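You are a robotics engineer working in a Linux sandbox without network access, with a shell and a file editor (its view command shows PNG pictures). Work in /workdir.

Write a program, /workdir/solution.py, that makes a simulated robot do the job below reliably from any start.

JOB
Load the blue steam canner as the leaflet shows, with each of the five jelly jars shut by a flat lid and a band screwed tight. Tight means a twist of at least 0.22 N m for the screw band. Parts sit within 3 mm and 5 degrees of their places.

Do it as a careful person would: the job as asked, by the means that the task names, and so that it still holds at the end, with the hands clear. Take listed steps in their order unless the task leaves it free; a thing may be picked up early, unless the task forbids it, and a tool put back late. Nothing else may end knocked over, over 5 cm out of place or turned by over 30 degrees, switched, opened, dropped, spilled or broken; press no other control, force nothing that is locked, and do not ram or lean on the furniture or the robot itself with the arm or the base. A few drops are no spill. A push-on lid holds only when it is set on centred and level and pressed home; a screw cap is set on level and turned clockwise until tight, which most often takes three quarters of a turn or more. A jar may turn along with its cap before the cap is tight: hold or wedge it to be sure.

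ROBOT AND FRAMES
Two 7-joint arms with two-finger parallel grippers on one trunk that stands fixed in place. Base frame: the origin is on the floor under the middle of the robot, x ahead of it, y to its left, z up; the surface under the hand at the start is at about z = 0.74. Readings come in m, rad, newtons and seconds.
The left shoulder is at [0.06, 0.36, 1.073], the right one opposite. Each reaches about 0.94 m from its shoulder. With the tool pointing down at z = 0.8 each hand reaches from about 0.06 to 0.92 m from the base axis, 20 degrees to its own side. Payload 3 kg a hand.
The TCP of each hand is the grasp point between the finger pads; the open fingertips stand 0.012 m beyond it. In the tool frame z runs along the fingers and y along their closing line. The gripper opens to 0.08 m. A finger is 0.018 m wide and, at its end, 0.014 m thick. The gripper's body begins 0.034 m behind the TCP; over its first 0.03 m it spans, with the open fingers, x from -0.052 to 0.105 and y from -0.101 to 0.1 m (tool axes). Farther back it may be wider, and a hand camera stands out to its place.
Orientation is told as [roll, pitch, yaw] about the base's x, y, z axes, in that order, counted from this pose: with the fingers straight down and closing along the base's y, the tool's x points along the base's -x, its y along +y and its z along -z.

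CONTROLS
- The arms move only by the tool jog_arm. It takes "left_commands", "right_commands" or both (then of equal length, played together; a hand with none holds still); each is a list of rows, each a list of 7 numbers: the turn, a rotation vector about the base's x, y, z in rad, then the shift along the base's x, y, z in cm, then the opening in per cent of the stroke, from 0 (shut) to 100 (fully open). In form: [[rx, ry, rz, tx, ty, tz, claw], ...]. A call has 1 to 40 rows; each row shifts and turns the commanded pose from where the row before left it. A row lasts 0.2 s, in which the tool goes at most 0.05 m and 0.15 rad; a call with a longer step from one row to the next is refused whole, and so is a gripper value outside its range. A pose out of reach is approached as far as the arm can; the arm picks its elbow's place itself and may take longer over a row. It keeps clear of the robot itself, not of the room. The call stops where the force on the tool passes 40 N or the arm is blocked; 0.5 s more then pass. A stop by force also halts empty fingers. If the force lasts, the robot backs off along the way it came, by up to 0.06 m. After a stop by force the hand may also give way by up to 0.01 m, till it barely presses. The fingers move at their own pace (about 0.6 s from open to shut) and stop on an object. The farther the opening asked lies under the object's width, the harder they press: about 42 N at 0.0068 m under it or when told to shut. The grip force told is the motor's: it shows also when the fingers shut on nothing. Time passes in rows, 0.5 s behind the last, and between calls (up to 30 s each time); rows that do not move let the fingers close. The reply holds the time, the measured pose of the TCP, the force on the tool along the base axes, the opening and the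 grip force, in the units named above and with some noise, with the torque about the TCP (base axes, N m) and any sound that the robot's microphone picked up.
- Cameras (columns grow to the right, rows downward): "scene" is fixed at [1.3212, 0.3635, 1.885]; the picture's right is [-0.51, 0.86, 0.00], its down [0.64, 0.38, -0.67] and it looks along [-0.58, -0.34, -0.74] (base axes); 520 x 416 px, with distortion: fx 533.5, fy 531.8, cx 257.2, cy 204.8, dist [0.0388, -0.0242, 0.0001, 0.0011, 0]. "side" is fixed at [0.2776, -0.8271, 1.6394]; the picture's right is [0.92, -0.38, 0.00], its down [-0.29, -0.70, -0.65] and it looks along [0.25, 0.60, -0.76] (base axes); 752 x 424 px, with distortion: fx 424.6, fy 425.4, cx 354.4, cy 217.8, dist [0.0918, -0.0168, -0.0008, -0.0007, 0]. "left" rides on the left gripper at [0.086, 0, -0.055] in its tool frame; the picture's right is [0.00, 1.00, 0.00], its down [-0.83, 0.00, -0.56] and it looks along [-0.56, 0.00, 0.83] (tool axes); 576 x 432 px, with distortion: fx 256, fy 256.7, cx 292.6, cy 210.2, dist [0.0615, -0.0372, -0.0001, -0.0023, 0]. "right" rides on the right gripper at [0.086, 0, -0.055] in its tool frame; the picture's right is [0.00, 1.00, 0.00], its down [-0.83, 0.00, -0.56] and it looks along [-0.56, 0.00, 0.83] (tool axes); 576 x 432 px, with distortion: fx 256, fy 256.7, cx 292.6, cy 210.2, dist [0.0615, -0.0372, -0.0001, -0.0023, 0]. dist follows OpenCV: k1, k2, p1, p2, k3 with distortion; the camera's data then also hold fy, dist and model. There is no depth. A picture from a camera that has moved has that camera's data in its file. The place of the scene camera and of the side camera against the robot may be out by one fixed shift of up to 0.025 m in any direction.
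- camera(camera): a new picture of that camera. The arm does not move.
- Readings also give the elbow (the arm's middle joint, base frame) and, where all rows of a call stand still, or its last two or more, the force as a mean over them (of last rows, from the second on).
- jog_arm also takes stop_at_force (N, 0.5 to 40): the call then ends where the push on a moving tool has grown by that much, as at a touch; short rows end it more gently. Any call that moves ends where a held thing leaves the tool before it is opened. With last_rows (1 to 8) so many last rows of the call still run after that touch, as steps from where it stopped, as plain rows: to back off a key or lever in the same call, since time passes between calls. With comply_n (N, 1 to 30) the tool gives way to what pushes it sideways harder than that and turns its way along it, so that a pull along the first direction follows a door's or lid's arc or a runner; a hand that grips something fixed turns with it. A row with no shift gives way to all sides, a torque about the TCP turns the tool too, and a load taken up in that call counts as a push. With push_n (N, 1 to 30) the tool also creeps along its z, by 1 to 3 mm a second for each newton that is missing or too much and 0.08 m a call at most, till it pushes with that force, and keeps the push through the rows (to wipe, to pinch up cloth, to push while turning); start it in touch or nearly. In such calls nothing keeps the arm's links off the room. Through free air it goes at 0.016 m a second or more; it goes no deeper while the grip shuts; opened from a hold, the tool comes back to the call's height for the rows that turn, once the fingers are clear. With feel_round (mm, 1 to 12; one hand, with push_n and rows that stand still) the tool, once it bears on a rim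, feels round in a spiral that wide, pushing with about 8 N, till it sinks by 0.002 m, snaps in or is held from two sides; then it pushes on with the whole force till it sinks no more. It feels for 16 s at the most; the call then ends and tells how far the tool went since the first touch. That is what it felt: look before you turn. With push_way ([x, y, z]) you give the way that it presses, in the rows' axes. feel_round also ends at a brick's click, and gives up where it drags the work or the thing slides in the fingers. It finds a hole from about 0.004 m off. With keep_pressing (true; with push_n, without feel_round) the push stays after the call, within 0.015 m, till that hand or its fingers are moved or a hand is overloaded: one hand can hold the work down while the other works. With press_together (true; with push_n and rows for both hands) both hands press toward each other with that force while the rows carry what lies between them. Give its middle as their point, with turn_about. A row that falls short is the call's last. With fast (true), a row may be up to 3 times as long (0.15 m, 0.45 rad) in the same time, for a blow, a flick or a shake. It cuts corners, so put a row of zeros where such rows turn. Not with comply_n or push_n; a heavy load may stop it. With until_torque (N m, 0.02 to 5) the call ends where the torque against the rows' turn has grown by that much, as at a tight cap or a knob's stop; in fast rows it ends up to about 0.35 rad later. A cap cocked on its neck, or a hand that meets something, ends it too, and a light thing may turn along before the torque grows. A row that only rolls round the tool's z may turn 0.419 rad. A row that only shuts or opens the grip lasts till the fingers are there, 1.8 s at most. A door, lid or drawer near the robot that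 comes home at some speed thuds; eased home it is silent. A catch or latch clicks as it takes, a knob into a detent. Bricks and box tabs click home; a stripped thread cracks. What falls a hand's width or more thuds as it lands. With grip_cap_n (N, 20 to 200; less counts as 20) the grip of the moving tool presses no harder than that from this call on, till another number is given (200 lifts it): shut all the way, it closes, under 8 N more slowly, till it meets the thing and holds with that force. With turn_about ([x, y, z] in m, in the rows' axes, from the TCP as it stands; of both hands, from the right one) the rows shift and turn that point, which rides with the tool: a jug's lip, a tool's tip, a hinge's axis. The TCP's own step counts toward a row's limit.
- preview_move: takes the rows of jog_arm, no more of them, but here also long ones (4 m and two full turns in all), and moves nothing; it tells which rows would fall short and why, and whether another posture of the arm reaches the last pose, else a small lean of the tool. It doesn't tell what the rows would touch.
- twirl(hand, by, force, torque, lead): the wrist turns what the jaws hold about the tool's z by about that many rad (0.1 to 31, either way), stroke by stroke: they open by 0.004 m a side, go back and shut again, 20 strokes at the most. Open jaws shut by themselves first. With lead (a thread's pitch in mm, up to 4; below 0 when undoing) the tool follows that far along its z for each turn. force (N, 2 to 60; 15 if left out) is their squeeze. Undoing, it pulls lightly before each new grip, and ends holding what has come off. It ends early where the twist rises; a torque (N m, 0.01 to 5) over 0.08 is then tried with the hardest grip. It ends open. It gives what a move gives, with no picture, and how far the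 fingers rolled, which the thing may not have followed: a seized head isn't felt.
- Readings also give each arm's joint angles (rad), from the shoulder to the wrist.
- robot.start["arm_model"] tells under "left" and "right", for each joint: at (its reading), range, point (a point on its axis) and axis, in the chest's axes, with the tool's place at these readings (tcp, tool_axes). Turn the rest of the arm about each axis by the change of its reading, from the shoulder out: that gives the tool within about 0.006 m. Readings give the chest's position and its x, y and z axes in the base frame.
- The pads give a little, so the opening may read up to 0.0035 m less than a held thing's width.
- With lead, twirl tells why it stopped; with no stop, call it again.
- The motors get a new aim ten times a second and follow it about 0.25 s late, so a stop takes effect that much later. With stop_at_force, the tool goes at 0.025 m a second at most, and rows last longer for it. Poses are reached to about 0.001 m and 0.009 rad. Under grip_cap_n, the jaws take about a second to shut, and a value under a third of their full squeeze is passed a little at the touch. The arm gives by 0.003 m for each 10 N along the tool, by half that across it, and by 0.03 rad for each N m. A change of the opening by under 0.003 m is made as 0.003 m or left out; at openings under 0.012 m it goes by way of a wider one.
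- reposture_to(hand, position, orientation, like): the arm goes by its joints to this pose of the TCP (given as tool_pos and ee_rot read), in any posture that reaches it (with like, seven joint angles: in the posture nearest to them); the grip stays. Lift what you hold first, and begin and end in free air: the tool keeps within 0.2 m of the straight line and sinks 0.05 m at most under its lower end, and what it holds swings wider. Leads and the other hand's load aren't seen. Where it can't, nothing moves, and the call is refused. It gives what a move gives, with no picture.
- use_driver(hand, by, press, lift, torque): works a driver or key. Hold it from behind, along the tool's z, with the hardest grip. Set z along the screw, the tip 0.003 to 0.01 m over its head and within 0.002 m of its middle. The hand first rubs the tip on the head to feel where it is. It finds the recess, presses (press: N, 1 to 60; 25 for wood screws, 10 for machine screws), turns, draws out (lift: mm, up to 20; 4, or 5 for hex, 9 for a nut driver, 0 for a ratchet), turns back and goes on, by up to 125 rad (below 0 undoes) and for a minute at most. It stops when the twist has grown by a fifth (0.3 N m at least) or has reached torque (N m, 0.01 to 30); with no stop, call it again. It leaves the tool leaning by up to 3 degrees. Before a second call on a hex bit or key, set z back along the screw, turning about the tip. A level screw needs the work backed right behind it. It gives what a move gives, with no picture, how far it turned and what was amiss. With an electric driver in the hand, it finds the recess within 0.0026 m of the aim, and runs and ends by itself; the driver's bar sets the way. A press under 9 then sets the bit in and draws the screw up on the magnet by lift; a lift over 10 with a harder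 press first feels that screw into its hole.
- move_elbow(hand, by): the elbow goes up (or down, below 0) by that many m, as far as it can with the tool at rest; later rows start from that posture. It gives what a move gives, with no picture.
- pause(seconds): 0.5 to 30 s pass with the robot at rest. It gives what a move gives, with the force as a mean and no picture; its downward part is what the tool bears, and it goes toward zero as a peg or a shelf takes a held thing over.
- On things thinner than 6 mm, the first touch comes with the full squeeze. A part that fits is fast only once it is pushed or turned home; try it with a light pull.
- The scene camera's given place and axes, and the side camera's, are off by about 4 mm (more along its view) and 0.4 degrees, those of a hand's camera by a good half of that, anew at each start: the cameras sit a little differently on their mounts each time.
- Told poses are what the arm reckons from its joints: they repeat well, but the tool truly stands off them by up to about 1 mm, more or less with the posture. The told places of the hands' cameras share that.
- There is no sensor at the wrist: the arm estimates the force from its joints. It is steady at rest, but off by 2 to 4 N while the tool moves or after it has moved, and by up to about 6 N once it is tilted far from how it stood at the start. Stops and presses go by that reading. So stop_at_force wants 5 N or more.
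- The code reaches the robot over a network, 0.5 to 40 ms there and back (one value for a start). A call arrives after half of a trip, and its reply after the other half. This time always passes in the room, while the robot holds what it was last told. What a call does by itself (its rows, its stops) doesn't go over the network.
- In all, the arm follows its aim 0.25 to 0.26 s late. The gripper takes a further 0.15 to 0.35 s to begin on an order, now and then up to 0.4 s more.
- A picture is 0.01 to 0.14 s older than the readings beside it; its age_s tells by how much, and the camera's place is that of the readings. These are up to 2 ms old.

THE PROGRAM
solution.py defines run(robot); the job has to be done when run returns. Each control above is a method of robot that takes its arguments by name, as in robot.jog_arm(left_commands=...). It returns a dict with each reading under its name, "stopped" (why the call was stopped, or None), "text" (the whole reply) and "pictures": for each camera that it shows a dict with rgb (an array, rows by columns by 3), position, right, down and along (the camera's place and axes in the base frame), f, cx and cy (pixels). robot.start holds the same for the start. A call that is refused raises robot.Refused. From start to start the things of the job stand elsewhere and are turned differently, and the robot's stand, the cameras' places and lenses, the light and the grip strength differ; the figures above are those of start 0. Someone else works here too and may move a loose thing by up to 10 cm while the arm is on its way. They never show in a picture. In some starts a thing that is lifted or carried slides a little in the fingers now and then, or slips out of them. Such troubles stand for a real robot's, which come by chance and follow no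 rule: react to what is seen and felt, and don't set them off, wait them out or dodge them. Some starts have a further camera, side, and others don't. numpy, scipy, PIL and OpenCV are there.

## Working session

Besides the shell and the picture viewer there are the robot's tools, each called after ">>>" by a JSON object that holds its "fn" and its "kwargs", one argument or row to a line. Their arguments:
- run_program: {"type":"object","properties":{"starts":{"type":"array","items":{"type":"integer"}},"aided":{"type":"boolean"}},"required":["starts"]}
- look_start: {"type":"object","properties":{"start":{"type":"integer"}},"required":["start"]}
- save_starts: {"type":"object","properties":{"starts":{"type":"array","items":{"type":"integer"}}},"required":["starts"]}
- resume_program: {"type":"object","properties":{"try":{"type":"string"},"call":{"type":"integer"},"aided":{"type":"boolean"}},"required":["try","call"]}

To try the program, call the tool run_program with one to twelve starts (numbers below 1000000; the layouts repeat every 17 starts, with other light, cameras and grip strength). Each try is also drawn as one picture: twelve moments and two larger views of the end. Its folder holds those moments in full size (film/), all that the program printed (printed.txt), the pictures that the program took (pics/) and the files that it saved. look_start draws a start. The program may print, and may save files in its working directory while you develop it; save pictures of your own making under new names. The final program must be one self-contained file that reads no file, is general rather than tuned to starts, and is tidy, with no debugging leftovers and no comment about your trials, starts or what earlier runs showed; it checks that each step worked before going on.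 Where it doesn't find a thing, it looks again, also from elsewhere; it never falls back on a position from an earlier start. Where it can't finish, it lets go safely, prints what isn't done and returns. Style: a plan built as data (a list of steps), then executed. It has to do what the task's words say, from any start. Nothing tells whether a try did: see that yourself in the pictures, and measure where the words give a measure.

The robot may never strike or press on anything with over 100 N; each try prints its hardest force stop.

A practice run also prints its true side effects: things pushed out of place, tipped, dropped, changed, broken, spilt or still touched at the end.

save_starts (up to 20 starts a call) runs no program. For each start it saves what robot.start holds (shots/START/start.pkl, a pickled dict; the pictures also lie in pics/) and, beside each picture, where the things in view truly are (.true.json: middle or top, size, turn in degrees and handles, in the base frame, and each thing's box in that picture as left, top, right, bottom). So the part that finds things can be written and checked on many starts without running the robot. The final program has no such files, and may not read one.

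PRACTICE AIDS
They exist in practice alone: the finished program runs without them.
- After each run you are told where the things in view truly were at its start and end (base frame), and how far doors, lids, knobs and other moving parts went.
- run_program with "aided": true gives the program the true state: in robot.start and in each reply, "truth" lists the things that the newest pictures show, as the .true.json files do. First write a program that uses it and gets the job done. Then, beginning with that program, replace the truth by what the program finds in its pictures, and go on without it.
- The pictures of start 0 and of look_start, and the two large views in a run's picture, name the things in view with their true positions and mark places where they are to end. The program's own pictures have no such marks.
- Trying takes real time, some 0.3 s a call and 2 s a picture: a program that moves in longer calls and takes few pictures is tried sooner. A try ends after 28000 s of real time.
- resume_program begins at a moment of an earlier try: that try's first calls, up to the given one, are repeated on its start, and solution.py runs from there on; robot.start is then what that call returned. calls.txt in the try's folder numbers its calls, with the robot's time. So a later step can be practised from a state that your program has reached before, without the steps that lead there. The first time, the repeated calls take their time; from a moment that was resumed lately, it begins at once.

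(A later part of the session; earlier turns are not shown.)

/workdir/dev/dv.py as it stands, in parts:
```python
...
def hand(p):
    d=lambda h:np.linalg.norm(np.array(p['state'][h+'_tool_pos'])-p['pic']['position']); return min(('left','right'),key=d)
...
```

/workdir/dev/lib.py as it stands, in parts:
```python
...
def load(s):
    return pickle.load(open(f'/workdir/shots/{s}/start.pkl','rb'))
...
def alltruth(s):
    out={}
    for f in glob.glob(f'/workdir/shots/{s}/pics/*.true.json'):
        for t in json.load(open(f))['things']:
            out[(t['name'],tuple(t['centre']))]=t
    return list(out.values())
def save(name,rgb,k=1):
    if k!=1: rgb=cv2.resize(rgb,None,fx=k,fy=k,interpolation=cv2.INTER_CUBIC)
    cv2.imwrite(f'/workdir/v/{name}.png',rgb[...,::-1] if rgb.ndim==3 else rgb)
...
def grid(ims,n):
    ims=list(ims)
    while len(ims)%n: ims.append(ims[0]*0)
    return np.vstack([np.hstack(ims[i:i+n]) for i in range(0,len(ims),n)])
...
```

```bash
cd /workdir; cat dev/find.py; cat dev/dv.py
```

```text
def level_grid(centre, half, cell):
    """Points on a level rectangle round the centre; half is its half size, or those along x and y."""
    steps = [np.arange(-size, size + cell / 2, cell) for size in np.broadcast_to(half, 2)]
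    return centre + np.stack(np.meshgrid(*steps, [0.0], indexing="ij"), -1)[:, :, 0]


def ring(radius, height, count=48):
    return radius * heading(np.arange(count) * 2 * np.pi / count) + height * UP


def climb(score, start, steps, halvings=4):
    """The best place near the start, by a pattern search; score rates many places at once."""
    moves = np.array(list(itertools.product(*[(0, -step, step) if step else (0,) for step in steps])))
    for _ in range(12 * halvings):
        scores = score(start + moves)
        best = np.argmax(scores)
        start = start + moves[best]
        if best == 0:
            moves, halvings = moves / 2, halvings - 1
            if not halvings:
                break
    return scores[best], start


def edge_fit(view, curves):
    """How well the picture's edges follow each set of curves, as far as they are in view."""
    along, seen = view.follow(curves)
    return along.sum((-2, -1)) / np.maximum(seen.sum((-2, -1)), 0.75 * np.prod(seen.shape[-2:]))


def circle_fit(view, kind, feet):
    circles = np.array([ring(*circle) for circle in LOOKS[kind].circles])
    parts = np.array_split(feet, 1 + len(feet) // 2000)
    return np.concatenate([edge_fit(view, part[:, None, None] + circles) for part in parts])


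def on_circle(view, image, grid, radius, height):
    """The image's mean on a level circle round each point of the grid."""
    steps = int(radius / (grid[1, 0, 0] - grid[0, 0, 0]))
    circle = cv2.circle(np.zeros((2 * steps + 1,) * 2, np.float32), (steps, steps), steps, 1)
    return cv2.filter2D(view.read(image, grid + height * UP), -1, circle / circle.sum())


def summits(grid, scores, least, spacing):
    """The local best points of the grid, best first."""
    size = int(2 * spacing / (grid[1, 0, 0] - grid[0, 0, 0]))
    tops = (scores == ndimage.maximum_filter(scores, size)) & (scores > least)
    found = []
    for index in np.argsort(-scores[tops]):
        if all(apart(grid[tops][index], other) > spacing for _, other in found):
            found.append((scores[tops][index], grid[tops][index]))
    return found


def search(views, kind, centre, half):
    """Things of a kind that stand on the centre's level, roughly, as (fit, foot) and best first."""
    look, grid = LOOKS[kind], level_grid(centre, half, 0.002)
    seen = np.array([on_circle(view, view.free, grid, *look.probe) for view in views])
    coloured = np.array([on_circle(view, view.colours[look.colour], grid, *look.probe) for view in views])
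    likely = ndimage.maximum_filter(coloured.sum(0) > 0.5 * np.maximum(seen.sum(0), 1.0), 3)
    fits = np.zeros(seen.shape)
    for view, fit, colour in zip(views, fits, coloured):
        worth = likely & (ndimage.maximum_filter(colour, 3) > 0.4)
        fit[worth] = circle_fit(view, kind, grid[worth])
    fits = ndimage.maximum_filter(fits, (1, 5, 5)) * 0.7 + ndimage.uniform_filter(fits, (1, 3, 3)) * 0.3
    return summits(grid, (fits * seen).sum(0) / (seen.sum(0) + 0.5), 0.1, 0.04)


def search_meter(views, centre, half):
    """Small patches of metal on the wood, as (score, point) and best first."""
    grid = level_grid(centre, half, 0.002)

    def share(colour, radius):
        found = sum(on_circle(view, view.colours[colour], grid, radius, 0.016) for view in views)
        return found / (0.5 + sum(on_circle(view, view.free, grid, radius, 0.016) for view in views))

    scores = (share("metal", 0.008) - share("metal", 0.034)).clip(0) * np.sqrt(share("wood", 0.04).clip(0))
    return summits(grid, cv2.GaussianBlur(scores, (0, 0), 2), 0.1, 0.04)


def meter_fit(view, dials, axes):
    """How well thermometers with these dial middles and stem directions explain the picture."""
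    dials, axes = dials[:, None], axes[:, None]
    towards = view.origin - dials
    facing = (towards * axes).sum(-1)
    across = unit(np.cross(axes, towards))
    near = np.cross(across, axes)
    x, y, _ = ring(DIAL_RADIUS, 0, 40).T
    rim = x[:, None] * near + y[:, None] * across
    along = np.linspace(DIAL_HALF + 0.002, STEM_TIP, 20)[:, None]
    sides = np.r_[np.full(20, STEM_RADIUS), np.full(20, -STEM_RADIUS)][:, None]
    stem = np.r_[along, along[::-1]] * axes + sides * across
    curves = dials[:, None] + np.stack([rim - DIAL_HALF * axes, rim + DIAL_HALF * axes, stem], 1)
    hidden = np.linalg.norm(np.cross(stem - DIAL_HALF * axes, unit(towards)), axis=-1) < (
        DIAL_RADIUS * -facing / np.linalg.norm(towards, axis=-1))
    shown = np.stack([(x > 0) | (facing < 0), (x > 0) | (facing > 0), ~hidden], 1)
    inside = dials + np.concatenate([0.8 * rim[:, ::2], along * axes], 1)
    return (view.follow(curves)[0] * shown).mean((1, 2)) + 0.4 * view.read(view.colours["metal"], inside).mean(1)


def refine_meter(views, dial, axis, step=0.002):
    """The fit, dial middle and stem direction of the thermometer near this pose."""
    first = unit(np.cross(axis, [0.6, 0.7, 0.4]))
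    tips = np.array([first, np.cross(axis, first)]) / 0.03

    def score(poses):
        return np.mean([meter_fit(view, poses[:, :3], unit(axis + poses[:, 3:] @ tips)) for view in views], 0)

    fit, pose = climb(score, np.r_[dial, 0, 0], [step] * 5)
    return fit, pose[:3], unit(axis + pose[3:] @ tips)


def find_meter(views, near):
    """The thermometer near a point, tried in each way that it can rest: on its face, lying or stem down."""
    rests = [(DIAL_HALF, UP), (STEM_TIP, -UP)]
    rests += [(0.0205, 0.906 * heading(angle) - 0.423 * UP) for angle in np.radians(np.arange(0, 360, 20))]
    tries = []
    for height, axis in rests:
        dials = level_grid(at(near, TABLE + height), 0.03, 0.003).reshape(-1, 3)
        fits = sum(meter_fit(view, dials, np.broadcast_to(axis, dials.shape)) for view in views)
        tries.append((fits.max(), dials[fits.argmax()], axis))
    tries.sort(key=lambda one: -one[0])
    return max((refine_meter(views, dial, axis) for _, dial, axis in tries[:4]), key=lambda one: one[0])


def dark_dots(view, centre, half):
    """The middles of the small spots on the centre's level that are darker than all round them."""
    cell = 0.0006
    points = level_grid(centre, half, cell)
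    light = cv2.GaussianBlur(view.read(view.light, points), (0, 0), 1.5)
    around = np.rint(ring(8, 0, 12)[:, :2]).astype(int)
    contrast = np.min([np.roll(light, step, (0, 1)) for step in around], 0) - light
    depth = cv2.GaussianBlur(light, (0, 0), 5) - cv2.GaussianBlur(light, (0, 0), 1.5)
    peaks = (depth == ndimage.maximum_filter(depth, 9)) & (contrast > 0.15)
    i, j = np.nonzero(peaks & ndimage.binary_erosion(view.read(view.free, points) > 0.99, iterations=8))
    dots = points[i, j]
    for axis, (a, b) in enumerate([(depth[i - 1, j], depth[i + 1, j]), (depth[i, j - 1], depth[i, j + 1])]):
        dots[:, axis] += cell * (b - a) / (4 * depth[i, j] - 2 * a - 2 * b + 1e-9)
    return dots


def rack_holes(pose, z):
    """The rack's steam holes: seven in each of the five pockets."""
    x, y, yaw = pose
    pockets = POCKET_RADIUS * heading(yaw + np.radians(np.arange(0, 360, 72)))
    rosette = np.r_[[[0, 0, 0]], HOLE_RADIUS * heading(yaw + np.radians(np.arange(18, 378, 60)))]
    return (pockets[:, None] + rosette).reshape(-1, 3) + (x, y, z)


def match(dots, holes, gate):
    """Which dots lie on which holes."""
    gaps = apart(dots[:, None], holes)
    near = np.nonzero(gaps.min(1) < gate)[0]
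    return near, gaps.argmin(1)[near]
import sys,os,pickle,glob; sys.path.insert(0,'/workdir/dev')
import lib
from lib import pk,save,grid
for _f in ('head','consts','view','find'):
    if os.path.exists(f'/workdir/dev/{_f}.py'): exec(compile(open(f'/workdir/dev/{_f}.py').read(),_f,'exec'))
def hand(p):
    d=lambda h:np.linalg.norm(np.array(p['state'][h+'_tool_pos'])-p['pic']['position']); return min(('left','right'),key=d)
WOOD={}
def V(p,mount=np.zeros(6),run=None):
    h=hand(p); s=p['state']; cam=Camera(); cam.mount=mount
    if run:
        if (run,h) not in WOOD:
            q=sorted(glob.glob(f'/workdir/runs/{run}/p*_{h}_*.pkl'))[0]; q=pickle.load(open(q,'rb')); c=Camera(); View(q['pic'],c,np.array(q['state'][h+'_tool_pos']),Rotation.from_euler('xyz',q['state'][h+'_ee_rot']).as_matrix()@TOOL_DOWN,.08); WOOD[run,h]=c.wood
        cam.wood=WOOD[run,h]
    return View(p['pic'],cam,np.array(s[h+'_tool_pos']),Rotation.from_euler('xyz',s[h+'_ee_rot']).as_matrix()@TOOL_DOWN,s[h+'_width'])
def TT(p,name): return [t for t in p['truth'] if name in t['name']]
def TC(p,name): return [np.array(t['centre']) for t in TT(p,name)]
S11=(17,19,20,21,30,18,22,23,28,31,32,26)
def draw(v,curves,k=2,col=(0,255,0)):
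    im=cv2.resize(v.picture['rgb'],None,fx=k,fy=k,interpolation=cv2.INTER_CUBIC)
    for u,w in ((v.pixels(np.concatenate([np.reshape(c,(-1,3)) for c in curves]))+.5)*k-.5) if len(curves) else []:
        if abs(u)<1e4 and abs(w)<1e4: cv2.circle(im,(int(round(u)),int(round(w))),1,col,-1)
    return im
def truecal(run,h):
    f=f'/workdir/dev/cache_{run}_{h}.pkl'
    if os.path.exists(f): return pickle.load(open(f,'rb'))
    D=[]
    for p in pk(run,f'p*_{h}_*.pkl'):
        t=TT(p,'rack')[0]; c=np.array(t['centre']); z=.751 if c[2]<.773 else .755
        if c[2]>.777 or np.linalg.norm(c-p['pic']['position'])>.27: continue
        v=V(p); d=dark_dots(v,at(c,z),.1); H=rack_holes([*c[:2],np.radians(t['yaw']-18)],z)
        if len(d) and len(match(d,H,.006)[0])>=13: D.append((v,v.pixels(d),H,z))
    x=np.zeros(6+3*len(D))
    if not D: return x
    def HH(x,k,H): c=H.mean(0); q=x[6+3*k:9+3*k]; return (H-c)@turn([0,0,q[2]]).T+c+[q[0],q[1],0]
    for g in (.007,.003):
        M=[]
        for k,(v,uv,H,z) in enumerate(D): v.remount(x[:6]); M.append(match(v.ground(uv,z),HH(x,k,H),g))
        def fn(x):
            for v,*_ in D: v.remount(x[:6])
            return np.concatenate([(v.pixels(HH(x,k,H)[i])-uv[d]).ravel()*.3 for k,((v,uv,H,z),(d,i)) in enumerate(zip(D,M))]+[x[:3]/.006,x[3:6]/.008,x[6:]/np.tile([.0005,.0005,.005],len(D))])
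        x=least_squares(fn,x,loss='soft_l1',x_scale=.001).x
    pickle.dump(x[:6],open(f,'wb')); return x[:6]
R9=[f'009_start{s}' for s in (1,2,3,4,6,9)]; R11=[f'011_start{s}' for s in S11]
def views(runs,pat):
    for r in runs:
        for f in sorted(glob.glob(f'/workdir/runs/{r}/{pat}')):
            p=pickle.load(open(f,'rb')); p['name']=r[:3]+'_'+r.split('start')[1]+'/'+os.path.basename(f)[:-4]; yield p,V(p,truecal(r,hand(p)),r)
def nearest(p,v,name): return min(TC(p,name),key=lambda c:apart(c,v.tcp))
def shots(ss):
    for s in ss:
        st=lib.load(s); T=lib.alltruth(s)
        for h in ('left','right'):
            p={'pic':st['pictures'][h],'state':st,'truth':T,'name':f'shot{s}/{h}'}; yield p,V(p)

NAME={'pan':'pan','rack':'rack','jar':'jelly','lid':'sealing','band':'band','dome':'dome'}
FOOT={'pan':.74,'rack':.74,'jar':.74,'lid':.758,'band':.74,'dome':.74}
np.set_printoptions(linewidth=200,suppress=True)
```

```bash
cd /workdir; cat dev/motion.py; cat dev/exp10.py
```

```text
import numpy as np
import cv2
from scipy.spatial.transform import Rotation

TABLE = 0.74
UP = np.array([0.0, 0.0, 1.0])
TOOL_DOWN = np.diag([-1.0, 1.0, -1.0])
SIDE = {"left": 1.0, "right": -1.0}


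def unit(v):
    v = np.asarray(v, float)
    return v / np.linalg.norm(v, axis=-1, keepdims=True)


def turn(vector):
    return Rotation.from_rotvec(vector).as_matrix()


def heading(angle):
    return np.array([np.cos(angle), np.sin(angle), 0.0])


def wrap(angle):
    return (angle + np.pi) % (2 * np.pi) - np.pi


def at(xy, z):
    return np.array([xy[0], xy[1], z], float)


def attitude(yaw, lean=0.0):
    """Tool axes: turned by yaw, the fingers leaning by lean towards the side away from the camera."""
    return turn(yaw * UP) @ turn([0, -lean, 0]) @ TOOL_DOWN


def yaw_of(axes):
    """The turn about the vertical that is left of these tool axes once they are set upright."""
    x, y, z, w = Rotation.from_matrix(axes @ TOOL_DOWN).as_quat()
    return wrap(2 * np.arctan2(z, w))


class Trouble(Exception):
    """A step went wrong and has to be looked at again."""


class Arm:
    """One arm: its readings, its reach and its motions."""

    def __init__(self, rig, name):
        self.rig, self.name, self.side = rig, name, SIDE[name]
        model = rig.state["arm_model"][name]
        self.shoulder = np.array(model["point"][0]) + rig.state["chest position"]
        self.claw = min(100.0, self.width / 0.0008)
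        self.sync()

    def read(self, key):
        return np.array(self.rig.state[f"{self.name}_{key}"], float)

    pos = property(lambda self: self.read("tool_pos"))
    width = property(lambda self: float(self.read("width")))
    axes = property(lambda self: Rotation.from_euler("xyz", self.read("ee_rot")).as_matrix() @ TOOL_DOWN)

    def sync(self):
        self.aim, self.aim_axes = self.pos, self.axes

    def bearing(self, point):
        return np.arctan2(point[1] - self.shoulder[1], point[0] - self.shoulder[0])

    def wrist_roll(self, point, yaw):
        """How far from the middle of its range this yaw puts the last joint."""
        return wrap(yaw - self.bearing(point) + self.side * 0.785)

    def stretch(self, point, axes):
        """Distance from the shoulder to the wrist."""
        fingers = axes[:, 2]
        flange = point - 0.207 * fingers - self.shoulder
        along = flange @ fingers
        return np.hypot(along, np.linalg.norm(flange - along * fingers) - 0.088)

    def reaches(self, point, axes):
        return self.stretch(point, axes) < 0.708 and abs(self.wrist_roll(point, yaw_of(axes))) < 2.6

    def rows_to(self, point, axes, step, spin):
        point = self.aim if point is None else np.asarray(point, float)
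        axes = self.aim_axes if axes is None else axes
        yaw0, yaw1 = yaw_of(self.aim_axes), yaw_of(axes)
        sweep = (self.wrist_roll(point, yaw1) + self.bearing(point)
                 - self.wrist_roll(self.aim, yaw0) - self.bearing(self.aim))
        start = turn(-yaw0 * UP) @ self.aim_axes
        tip = Rotation.from_matrix(turn(-yaw1 * UP) @ axes @ start.T).as_rotvec()
        count = int(max(np.linalg.norm(point - self.aim) / step, (abs(sweep) + np.linalg.norm(tip)) / spin)) + 1
        poses = [turn((yaw0 + sweep * s) * UP) @ turn(tip * s) @ start for s in np.linspace(0, 1, count + 1)]
        shift = (point - self.aim) * 100 / count
        return [[*Rotation.from_matrix(b @ a.T).as_rotvec(), *shift, self.claw] for a, b in zip(poses, poses[1:])]

    def jog(self, rows, **options):
        for first in range(0, len(rows), 40):
            part = [[float(v) for v in row] for row in rows[first:first + 40]]
            stopped = self.rig.call("jog_arm", **{f"{self.name}_commands": part}, **options)["stopped"]
            if stopped or "push_n" in options:
                self.sync()
                if stopped:
                    return stopped
            else:
                for row in part:
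                    self.aim = self.aim + np.array(row[3:6]) / 100
                    self.aim_axes = turn(row[:3]) @ self.aim_axes
        return None

    def move(self, point=None, axes=None, opening=None, step=0.045, spin=0.145, **options):
        if opening is not None:
            self.claw = min(100.0, opening / 0.0008)
        return self.jog(self.rows_to(point, axes, step, spin), **options)

    def grip(self, opening):
        self.claw = min(100.0, opening / 0.0008)
        return self.jog([[0, 0, 0, 0, 0, 0, self.claw]])


class Rig:
    """The robot and its newest readings."""

    def __init__(self, robot):
        self.robot, self.state = robot, dict(robot.start)
        self.arms = {name: Arm(self, name) for name in SIDE}

    def call(self, control, **arguments):
        reply = getattr(self.robot, control)(**arguments)
        self.state.update(reply)
        return reply
import pickle, time
def frame(z,x):
    z=unit(z); x=unit(np.array(x,float)-z*(np.array(x)@z)); return np.c_[x,np.cross(z,x),z]
def run(robot):
    rig=Rig(robot); L,R=rig.arms['left'],rig.arms['right']; n=[0]; logf=open('log.txt','w')
    def log(*a): print(*a,file=logf,flush=True)
    call0=rig.call
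    def call(c,**k):
        r=call0(c,**k)
        if r.get('stopped') and c!='camera': log('  STOP',rig.state['clock'],r['stopped'])
        if 'feel_round' in k: log(r['text'])
        return r
    rig.call=call
    def T(name): return [t for t in rig.state['truth'] if t['name']==name]
    idx=lambda name,i=0:np.array(T(name)[i]['centre'])
    def pic(a,tag):
        r=rig.call('camera',camera=a.name)
        pickle.dump({'pic':r['pictures'][a.name],'truth':r['truth'],'state':{k:v for k,v in rig.state.items() if k not in('pictures','arm_model')}},open(f'p{n[0]:03d}_{a.name}_{tag}.pkl','wb')); n[0]+=1
    def park(a): a.move(at(a.aim,max(a.aim[2],0.97))); a.move([0.42,a.side*0.42,1.05],attitude(0))
    def within(a,p,A):
        p=np.array(p,float)
        while a.stretch(p,A)>0.70: p-=0.004*heading(a.bearing(p))
        return p
    def look(a,c,dyaw,tag,z=0.89,back=0.03):
        y=a.bearing(c)-a.side*0.785+dyaw; A=attitude(y)
        a.move(within(a,at(c,z)+back*heading(y),A),A); pic(a,tag)
    def rep(a,p,A,like):
        try:
            rig.call('reposture_to',hand=a.name,position=[float(v) for v in p],orientation=[float(v) for v in Rotation.from_matrix(A@TOOL_DOWN).as_euler('xyz')],like=like); a.sync()
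        except robot.Refused as e: log('REFUSED',e)
        a.move(p,A); log('rep',a.name,a.pos,a.read('joint angles'),a.read('elbow'))
    for a in (R,L):
        pan=idx('canner pan')
        a.move([0.5,a.side*0.28,1.06],attitude(0,-0.26)); pic(a,'survey')
        a.move([pan[0]-0.2,pan[1]+a.side*0.1,1.06],attitude(0,-0.2)); pic(a,'survey')
        a.move([min(pan[0]-0.02,.70),pan[1]+a.side*0.33,1.06],attitude(0,-0.1)); pic(a,'survey')
        park(a)
    def lean_for(a,pts,most=0.6):
        for lean in np.arange(0,most,0.03):
            if all(a.stretch(p+[0,0,dz],attitude(a.bearing(p),lean))<0.706 for p in pts for dz in(0,.08)): return lean
    def carry(a,name,gz,opening,target,high):
        c=idx(name); lean=lean_for(a,[c+[0,0,gz],target]); A=attitude(a.bearing(c),lean); B=attitude(a.bearing(target),lean)
        a.move(at(c,high),A,opening); c=idx(name); a.move(c+[0,0,gz+0.03],A); c=idx(name)
        a.move(c+[0,0,gz],A,stop_at_force=8,step=0.005); a.grip(0); a.move(at(c,high),A); a.move([min(c[0],target[0]),c[1],high],A)
        a.move(at(target,high),B); pic(a,name.split()[-1]+'_held'); a.move(target+[0,0,0.02],B); a.move(a.aim-[0,0,0.03],B,stop_at_force=6,step=0.004)
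        a.grip(opening); a.move(at(a.aim,0.92)); log(name,T(name)[0]['centre'],T(name)[0]['tilt'],idx('canner pan'))
    for d in (-2,0,2): look(R,idx('jar rack'),d,'cal',z=0.88,back=0)
    for i in range(2): look(R,idx('screw band',i),0.8,'band')
    look(R,idx('flat sealing lid',2),0.8,'lid')
    for d in (2.0,0.8,-0.6): look(R,idx('dial thermometer'),d,'thermo')
    look(R,idx('canner pan'),0.8,'pan',z=0.92,back=0)
    carry(R,'jar rack',0.025,0.05,at(idx('canner pan'),0.800),0.89); park(R)
    for d in (2,0,-2): look(L,idx('jar rack'),d,'cal',z=0.88,back=0)
    for i in (0,2): look(L,idx('small jelly jar',i),-0.8,'jar')
    look(L,idx('glass canner dome'),-0.8,'dome',z=0.92)
    carry(L,'glass canner dome',0.040,0.06,at(idx('canner pan'),0.855),0.93); look(L,idx('glass canner dome'),-0.8,'knob',z=0.94); park(L)
    t=T('dial thermometer')[0]; log(t)
    if t['tilt']>170:
        c=at(t['centre'],0.775); out=c-idx('canner pan'); a=R
        if np.hypot(*out[:2])<0.17: A=attitude(np.arctan2(out[1],out[0]),-0.3); 
        else: A=attitude(a.bearing(c),lean_for(a,[c]))
        if abs(a.wrist_roll(c,yaw_of(A)))>2.6 or a.stretch(c,A)>0.71: A=attitude(yaw_of(A)+np.pi,0.3)
        log('pick',a.wrist_roll(c,yaw_of(A)),a.stretch(c,A))
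        a.move(at(c,0.92),A,0.024); a.move(c+[0,0,0.03]); pic(a,'stem'); a.move(c,stop_at_force=8,step=0.005); a.grip(0); log('w',a.width,a.pos,T('dial thermometer')[0])
        hold=a.axes.T@-UP; off=a.axes.T@(at(c,0.7455)-a.pos)
        a.move(at(c,0.93)); pic(a,'stem_held'); a.move([0.5,-0.2,1.0],attitude(0))
        H=np.array([0.5,0,1.0]); G=frame([0,1,0],[-1,0,0]); G=turn(np.cross(G@hold,[0,1,0])/max(np.linalg.norm(np.cross(G@hold,[0,1,0])),1e-9)*np.arccos(np.clip((G@hold)[1],-1,1)))@G
        rep(a,H-G@off,G,[0.0,0.2,0.0,2.2,-1.5,1.2,0.0]); log('dial',T('dial thermometer')[0])
        Lx=frame([0,-1,0],[0,0,-1]); L.move([0.5,0.25,1.0],opening=0.06)
        rep(L,H+[0,0.07,0],Lx,[0.16,0.42,0.26,2.14,1.81,1.18,-2.6]); pic(L,'dial'); L.move(H+[0,0.004,0],step=0.005,stop_at_force=8); L.grip(0); log('L',L.width,L.read('contact_force'),R.read('contact_force'),T('dial thermometer')[0])
        R.grip(0.03); R.move(R.aim-[0,0.08,0]); pic(L,'dial_held'); log('after',L.width,L.pos,T('dial thermometer')[0])
        rep(R,[0.42,-0.42,1.05],attitude(0),[0.05,-0.3,0.08,2.5,0.03,0.9,0.1])
        rep(L,[0.5,0.15,1.0],attitude(0),[0.25,-0.25,0.13,2.4,0.04,1.0,0.35]); pic(L,'dial_held'); log('down',L.width,L.pos,T('dial thermometer')[0])
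        k=at(idx('glass canner dome'),0.862); lean=lean_for(L,[k+[0,0,.02]]); log('lean',lean)
        if lean==0:
            A=attitude(L.bearing(k)); L.move(at(k,0.95),A); pic(L,'dial_hover'); L.move(at(k,0.915),A); L.move(at(k,0.865),A,step=0.003,stop_at_force=6); log('touch',L.pos,L.read('contact_force'),T('dial thermometer')[0])
            if L.pos[2]>0.88: L.jog([[0,0,0,0,0,0,0]]*3,push_n=8,feel_round=5); log('felt',L.pos,T('dial thermometer')[0])
            L.grip(0.06); L.move(at(L.aim,0.95)); pic(L,'dial_done'); log('end',T('dial thermometer')[0],idx('glass canner dome'))
        park(L)
```

```bash
cd /workdir; cat dev/lib.py; cat dev/t2.py; cat dev/t8.py; cat dev/t10.py
```

```text
import pickle, json, glob, numpy as np, cv2
def load(s):
    return pickle.load(open(f'/workdir/shots/{s}/start.pkl','rb'))
def truth(s):
    return json.load(open(f'/workdir/shots/{s}/pics/000_scene.true.json'))['things']
def alltruth(s):
    out={}
    for f in glob.glob(f'/workdir/shots/{s}/pics/*.true.json'):
        for t in json.load(open(f))['things']:
            out[(t['name'],tuple(t['centre']))]=t
    return list(out.values())
def save(name,rgb,k=1):
    if k!=1: rgb=cv2.resize(rgb,None,fx=k,fy=k,interpolation=cv2.INTER_CUBIC)
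    cv2.imwrite(f'/workdir/v/{name}.png',rgb[...,::-1] if rgb.ndim==3 else rgb)
def pk(run,pat):
    return [pickle.load(open(f,'rb')) for f in sorted(glob.glob(f'/workdir/runs/{run}*/{pat}'))]
def grid(ims,n):
    ims=list(ims)
    while len(ims)%n: ims.append(ims[0]*0)
    return np.vstack([np.hstack(ims[i:i+n]) for i in range(0,len(ims),n)])
def KD(p):
    return np.array([[p['f'],0,p['cx']],[0,p.get('fy',p['f']),p['cy']],[0,0,1.]]),np.array(p.get('dist',np.zeros(5)),float)
def RC(p):
    R=np.array([p['right'],p['down'],p['along']],float); u,_,v=np.linalg.svd(R); return u@v
def proj(p,P):
    P=np.asarray(P,float); c=(P-p['position'])@RC(p).T
    x=c[...,0]/c[...,2]; y=c[...,1]/c[...,2]; K,(k1,k2,p1,p2,k3)=KD(p); r2=x*x+y*y
    f=1+k1*r2+k2*r2*r2+k3*r2**3
    return np.stack([K[0,0]*(x*f+2*p1*x*y+p2*(r2+2*x*x))+K[0,2],K[1,1]*(y*f+p1*(r2+2*y*y)+2*p2*x*y)+K[1,2]],-1)
def ray(p,uv):
    K,D=KD(p); uv=np.asarray(uv,float)
    n=cv2.undistortPointsIter(uv.reshape(-1,1,2),K,D,None,None,(3,30,1e-9)).reshape(-1,2)
    d=np.c_[n,np.ones(len(n))]@RC(p); return (d/np.linalg.norm(d,axis=1)[:,None]).reshape(uv.shape[:-1]+(3,))
def back(p,uv,z):
    d=ray(p,uv); return p['position']+d*((z-p['position'][2])/d[...,2])[...,None]
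def ortho(p,c,z,half,res):
    n=int(2*half/res); g=(np.arange(n)-(n-1)/2)*res
    X,Y=np.meshgrid(c[0]+g,c[1]+g,indexing='ij')
    uv=proj(p,np.stack([X,Y,np.full_like(X,z)],-1)).astype(np.float32)
    return cv2.remap(p['rgb'],uv[...,0],uv[...,1],cv2.INTER_CUBIC)
def circ(c,r,z,n=90):
    a=np.linspace(0,2*np.pi,n,endpoint=False); return np.c_[c[0]+r*np.cos(a),c[1]+r*np.sin(a),np.full(n,z)]
def overlay(p,curves,k=3,box=None):
    im=cv2.resize(p['rgb'],None,fx=k,fy=k,interpolation=cv2.INTER_CUBIC)
    cols=[(255,0,0),(0,255,0),(0,255,255),(255,0,255),(255,255,0),(0,0,255)]
    for i,c in enumerate(curves):
        for u,v in (proj(p,c)+.5)*k-.5:
            if abs(u)<1e4 and abs(v)<1e4: cv2.circle(im,(int(round(u)),int(round(v))),1,cols[i%6],-1)
    if box is not None: im=im[box[1]*k:box[3]*k,box[0]*k:box[2]*k]
    return im
def symm(p,c,uv):
    "radius and height of a point seen at uv lying in the vertical plane through the camera and the axis c"
    d=ray(p,uv); return d
from dv import *
def calibrate(views,pose,z,foc):
    seen=[v.pixels(dark_dots(v,at(pose,z),0.1)) for v in views]; f0=views[0].focal.copy()
    x=np.r_[np.zeros(6),pose,0]
    for gate in (.007,.004,.002):
        pairs=[]
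        for v,uv in zip(views,seen):
            v.remount(x[:6]); d,h=match(v.ground(uv,z),rack_holes(x[6:9],z),gate); pairs.append((uv[d],h))
        def f(x):
            for v in views: v.remount(x[:6]); v.focal=f0*(1+x[9])
            return np.concatenate([(v.pixels(rack_holes(x[6:9],z)[h])-uv).ravel() for v,(uv,h) in zip(views,pairs)]+[x[:3]/.006,x[3:6]/.008,[x[9]/foc]])
        r=least_squares(f,x,loss='soft_l1',f_scale=.7,x_scale=.001); x=r.x
    return x,[len(h) for _,h in pairs],[len(u) for u in seen],r.fun[:-7].std()
out={};A=[]
for s in S11:
    for h in ('right','left'):
        if (s,h)==(18,'left'): continue
        P=pk(f'011_start{s}',f'p*{h}_cal.pkl'); t=TT(P[0],'rack')[0]; c=np.array(t['centre']); o=''
        for foc in (1e-5,.03):
            x,n,m,rms=calibrate([V(p) for p in P],[*c[:2],np.radians(t['yaw']-18)],0.751 if h=='right' else .755,foc)
            o+=f" | {round(rms,2)} {(x[:3]*1e3).round(1)} {np.degrees(x[3:6]).round(2)} f {x[9]*100:.2f}"
        print(s,h[0],n,m,o); out[s,h]=x[:6]; A.append(x)
print(np.mean(A,0).round(4),np.std(A,0).round(4))
from dv import *
import time
cv2.setNumThreads(1)
for r in R11[int(sys.argv[1])::2]:
    PV=list(views([r],'p*survey*')); p=PV[0][0]; vs=[v for _,v in PV]
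    for v in vs: v.remount(np.zeros(6))
    pan=TC(p,'pan')[0]; t=time.time(); o=r[4:]
    for k in [*LOOKS,'meter']:
        c=at(pan,FOOT.get(k,.74))
        F=search(vs,k,c,(.32,.66)) if k!='meter' else [f for f in search_meter(vs,c,(.32,.66)) if min(apart(f[1],t) for t in TC(p,'sealing'))>.03]; T=TC(p,NAME.get(k,'therm'))
        n={'jar':6,'lid':6,'band':6}.get(k,2)
        o+=f'\n  {k}:' if k in('jar','band') else f' {k}:'
        for f,c in F[:n]:
            d=min(apart(c,t) for t in T); o+=f' {f*100:.0f}'+(f'/{d*1e3:.0f}' if d<.02 else f'@{(c-pan)[0]*100:.0f},{(c-pan)[1]*100:.0f}')
    print(o,f'{time.time()-t:.0f}s')
from dv import *
import time
cv2.setNumThreads(1)
for r in R11[int(sys.argv[1])::2]:
    PV=list(views([r],'p*survey*')); p=PV[0][0]; vs=[v for _,v in PV]
    for v in vs: v.remount(np.zeros(6))
    pan=at(TC(p,'pan')[0],.74); T=TT(p,'therm')[0]
    B=search(vs,'block',pan,(.32,.66)); M=[f for f in search_meter(vs,pan,(.32,.66)) if min(apart(f[1],t) for t in TC(p,'sealing'))>.03 and apart(f[1],TC(p,'dome')[0])>.11 and apart(f[1],TC(p,'rack')[0])>.1]
    F=lambda L:[f'{f:.2f}@{(c-pan)[0]*100:.0f},{(c-pan)[1]*100:.0f}' for f,c in L[:2]]
    PV=list(views([r],'p*thermo*')); T=TT(PV[0][0],'therm')[0]; t=time.time(); f,d,a=find_meter([v for _,v in PV],M[0][1]); t=time.time()-t
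    g=find_meter([v for _,v in PV],M[0][1]+[.07,.0,0])[0]
    print(r[4:],F(B),F(M),f'fit {f:.2f} (off {g:.2f}) err',((d+.018*a-T['centre'])*1e3).round(1),'tilt',np.degrees(np.arccos(-a[2])).round(1),T['tilt'],f'{t:.1f}s')
```

View /workdir/start0/pics/000_scene.png

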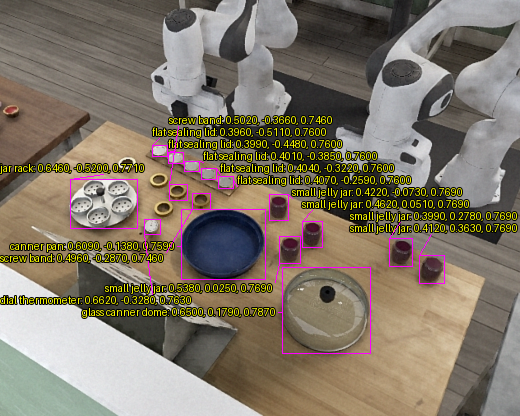

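```bash
cd /workdir; ls runs runs/011_start17 runs/009_start1 | head -150; python3 - <<'E'
import sys; sys.path.insert(0,'dev')
import lib,json
T=lib.alltruth(0)
for t in T: print(t)
E
```

```text
runs:
002_start0
003_start0
004_start0
005_start0
006_start0
007_start0
008_start0
009_start1
009_start2
009_start3
009_start4
009_start6
009_start9
011_start17
011_start18
011_start19
011_start20
011_start21
011_start22
011_start23
011_start26
011_start28
011_start30
011_start31
011_start32

runs/009_start1:
calls.txt
film
film.png
p000_right_survey.pkl
p001_right_survey.pkl
p002_left_survey.pkl
p003_left_survey.pkl
p004_right_rack_look.pkl
p005_right_rack_held.pkl
p006_right_rack_hover.pkl
p007_right_rack_done.pkl
p008_left_jar_look.pkl
p009_left_jar_held.pkl
p010_left_jar_hover.pkl
p011_left_jar_done.pkl
p012_left_jar_look.pkl
p013_left_jar_look.pkl
p014_left_jar_look.pkl
p015_left_jar_held.pkl
p016_left_jar_hover.pkl
p017_left_jar_done.pkl
p018_left_jar_look.pkl
p019_left_jar_held.pkl
p020_left_jar_hover.pkl
p021_left_jar_done.pkl
p022_left_jar_look.pkl
p023_left_jar_held.pkl
p024_left_jar_hover.pkl
p025_left_jar_done.pkl
p026_left_jar_look.pkl
p027_left_jar_held.pkl
p028_left_jar_hover.pkl
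p029_left_jar_done.pkl
p030_right_lid_look.pkl
p031_right_lid_held.pkl
p032_right_lid_hover.pkl
p033_right_lid_done.pkl
p034_right_lid_look.pkl
p035_right_lid_held.pkl
p036_right_lid_hover.pkl
p037_right_lid_done.pkl
p038_right_lid_look.pkl
p039_right_lid_held.pkl
p040_right_lid_hover.pkl
p041_right_lid_done.pkl
p042_right_lid_look.pkl
p043_right_lid_held.pkl
p044_right_lid_hover.pkl
p045_right_lid_done.pkl
p046_right_lid_look.pkl
p047_right_lid_held.pkl
p048_right_lid_hover.pkl
p049_right_lid_done.pkl
p050_left_dome_look.pkl
p051_left_dome_held.pkl
p052_left_dome_hover.pkl
p053_left_dome_done.pkl
pics
printed.txt
solution.py

runs/011_start17:
calls.txt
film
film.png
log.txt
p000_right_survey.pkl
p001_right_survey.pkl
p002_right_survey.pkl
p003_left_survey.pkl
p004_left_survey.pkl
p005_left_survey.pkl
p006_right_cal.pkl
p007_right_cal.pkl
p008_right_cal.pkl
p009_right_band.pkl
p010_right_band.pkl
p011_right_lid.pkl
p012_right_thermo.pkl
p013_right_thermo.pkl
p014_right_thermo.pkl
p015_right_pan.pkl
p016_right_rack_held.pkl
p017_left_cal.pkl
p018_left_cal.pkl
p019_left_cal.pkl
p020_left_jar.pkl
p021_left_jar.pkl
p022_left_dome.pkl
p023_left_dome_held.pkl
p024_left_knob.pkl
pics
printed.txt
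solution.py
{'name': 'canner pan', 'centre': [0.609, -0.138, 0.759], 'size': [0.22, 0.22, 0.038], 'yaw': -89.0, 'tilt': 0, 'foot_top_z': [0.74, 0.778], 'box': [-15, 128, 154, 257]}
{'name': 'jar rack', 'centre': [0.646, -0.52, 0.771], 'size': [0.188, 0.188, 0.062], 'yaw': -168.0, 'tilt': 0, 'foot_top_z': [0.74, 0.802]}
{'name': 'small jelly jar', 'centre': [0.412, 0.363, 0.769], 'size': [0.052, 0.052, 0.058], 'yaw': -88.0, 'tilt': 0, 'foot_top_z': [0.74, 0.798], 'box': [416, 17, 489, 75]}
{'name': 'flat sealing lid', 'centre': [0.407, -0.259, 0.76], 'size': [0.046, 0.046, 0.004], 'yaw': -92.0, 'tilt': 0, 'foot_top_z': [0.758, 0.761]}
{'name': 'small jelly jar', 'centre': [0.399, 0.278, 0.769], 'size': [0.052, 0.052, 0.058], 'yaw': -5.0, 'tilt': 0, 'foot_top_z': [0.74, 0.798], 'box': [347, 1, 407, 63]}
{'name': 'flat sealing lid', 'centre': [0.404, -0.322, 0.76], 'size': [0.046, 0.046, 0.004], 'yaw': -92.0, 'tilt': 0, 'foot_top_z': [0.758, 0.761]}
{'name': 'small jelly jar', 'centre': [0.462, 0.051, 0.769], 'size': [0.052, 0.052, 0.058], 'yaw': -67.0, 'tilt': 0, 'foot_top_z': [0.74, 0.798], 'box': [146, 68, 206, 122]}
{'name': 'flat sealing lid', 'centre': [0.401, -0.385, 0.76], 'size': [0.046, 0.046, 0.004], 'yaw': -92.0, 'tilt': 0, 'foot_top_z': [0.758, 0.761]}
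{'name': 'small jelly jar', 'centre': [0.422, -0.073, 0.769], 'size': [0.052, 0.052, 0.058], 'yaw': -3.0, 'tilt': 0, 'foot_top_z': [0.74, 0.798], 'box': [12, 29, 96, 85]}
{'name': 'flat sealing lid', 'centre': [0.399, -0.448, 0.76], 'size': [0.046, 0.046, 0.004], 'yaw': -92.0, 'tilt': 0, 'foot_top_z': [0.758, 0.761]}
{'name': 'small jelly jar', 'centre': [0.538, 0.025, 0.769], 'size': [0.052, 0.052, 0.058], 'yaw': -93.0, 'tilt': 0, 'foot_top_z': [0.74, 0.798], 'box': [146, 131, 199, 181]}
{'name': 'flat sealing lid', 'centre': [0.396, -0.511, 0.76], 'size': [0.046, 0.046, 0.004], 'yaw': -92.0, 'tilt': 0, 'foot_top_z': [0.758, 0.761]}
{'name': 'glass canner dome', 'centre': [0.65, 0.179, 0.787], 'size': [0.205, 0.205, 0.094], 'yaw': 5.0, 'tilt': 0, 'foot_top_z': [0.74, 0.834], 'box': [220, 155, 352, 276]}
{'name': 'dial thermometer', 'centre': [0.662, -0.328, 0.763], 'size': [0.04, 0.04, 0.047], 'yaw': 0.0, 'tilt': 15, 'foot_top_z': [0.734, 0.792], 'box': [-25, 214, -9, 244]}
{'name': 'screw band', 'centre': [0.496, -0.287, 0.746], 'size': [0.052, 0.052, 0.013], 'yaw': -86.0, 'tilt': 0, 'foot_top_z': [0.74, 0.753]}
{'name': 'screw band', 'centre': [0.502, -0.366, 0.746], 'size': [0.052, 0.052, 0.013], 'yaw': -88.0, 'tilt': 0, 'foot_top_z': [0.74, 0.753]}
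```

```bash
cd /workdir/dev; cat > t11.py <<'E'
from dv import *
ims=[]
for s in range(17):
    T=lib.alltruth(s); im=np.full((300,520,3),255,np.uint8); k=400
    P=lambda c:(int(260-c[1]*k),int(300-(c[0]-.25)*k))
    col={'canner pan':(0,0,200),'jar rack':(120,120,120),'small jelly jar':(200,0,80),'flat sealing lid':(0,160,160),'screw band':(200,160,0),'glass canner dome':(0,160,0),'dial thermometer':(0,0,0)}
    for t in T: cv2.circle(im,P(t['centre']),int(t['size'][0]/2*k),col.get(t['name'],(255,0,255)),1)
    for y in(-.36,.36): cv2.circle(im,P((.06,y)),int(.806*k),(200,200,200),1)
    cv2.line(im,P((.25,0)),P((1,0)),(220,220,220)); cv2.putText(im,str(s),(5,20),0,.7,(0,0,0),2); cv2.rectangle(im,(0,0),(519,299),(0,0,0))
    ims.append(im)
save('lay',grid(ims,3))
E
python3 t11.py; python3 - <<'E'
import sys; sys.path.insert(0,'/workdir/dev')
from dv import *
ims=[]
for f in ['p004_right_rack_look','p006_right_rack_hover','p008_left_jar_look','p010_left_jar_hover','p027_left_jar_held','p028_left_jar_hover','p030_right_lid_look','p031_right_lid_held','p032_right_lid_hover','p033_right_lid_done','p052_left_dome_hover','p053_left_dome_done']:
    p=pickle.load(open(f'/workdir/runs/009_start1/{f}.pkl','rb')); im=p['pic']['rgb'].copy(); cv2.putText(im,f[5:]+' z%.3f'%p['state'][hand(p)+'_tool_pos'][2],(5,20),0,.6,(255,255,0),2); ims.append(im)
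save('a',grid(ims,3))
E
```

```text
(no output)
```

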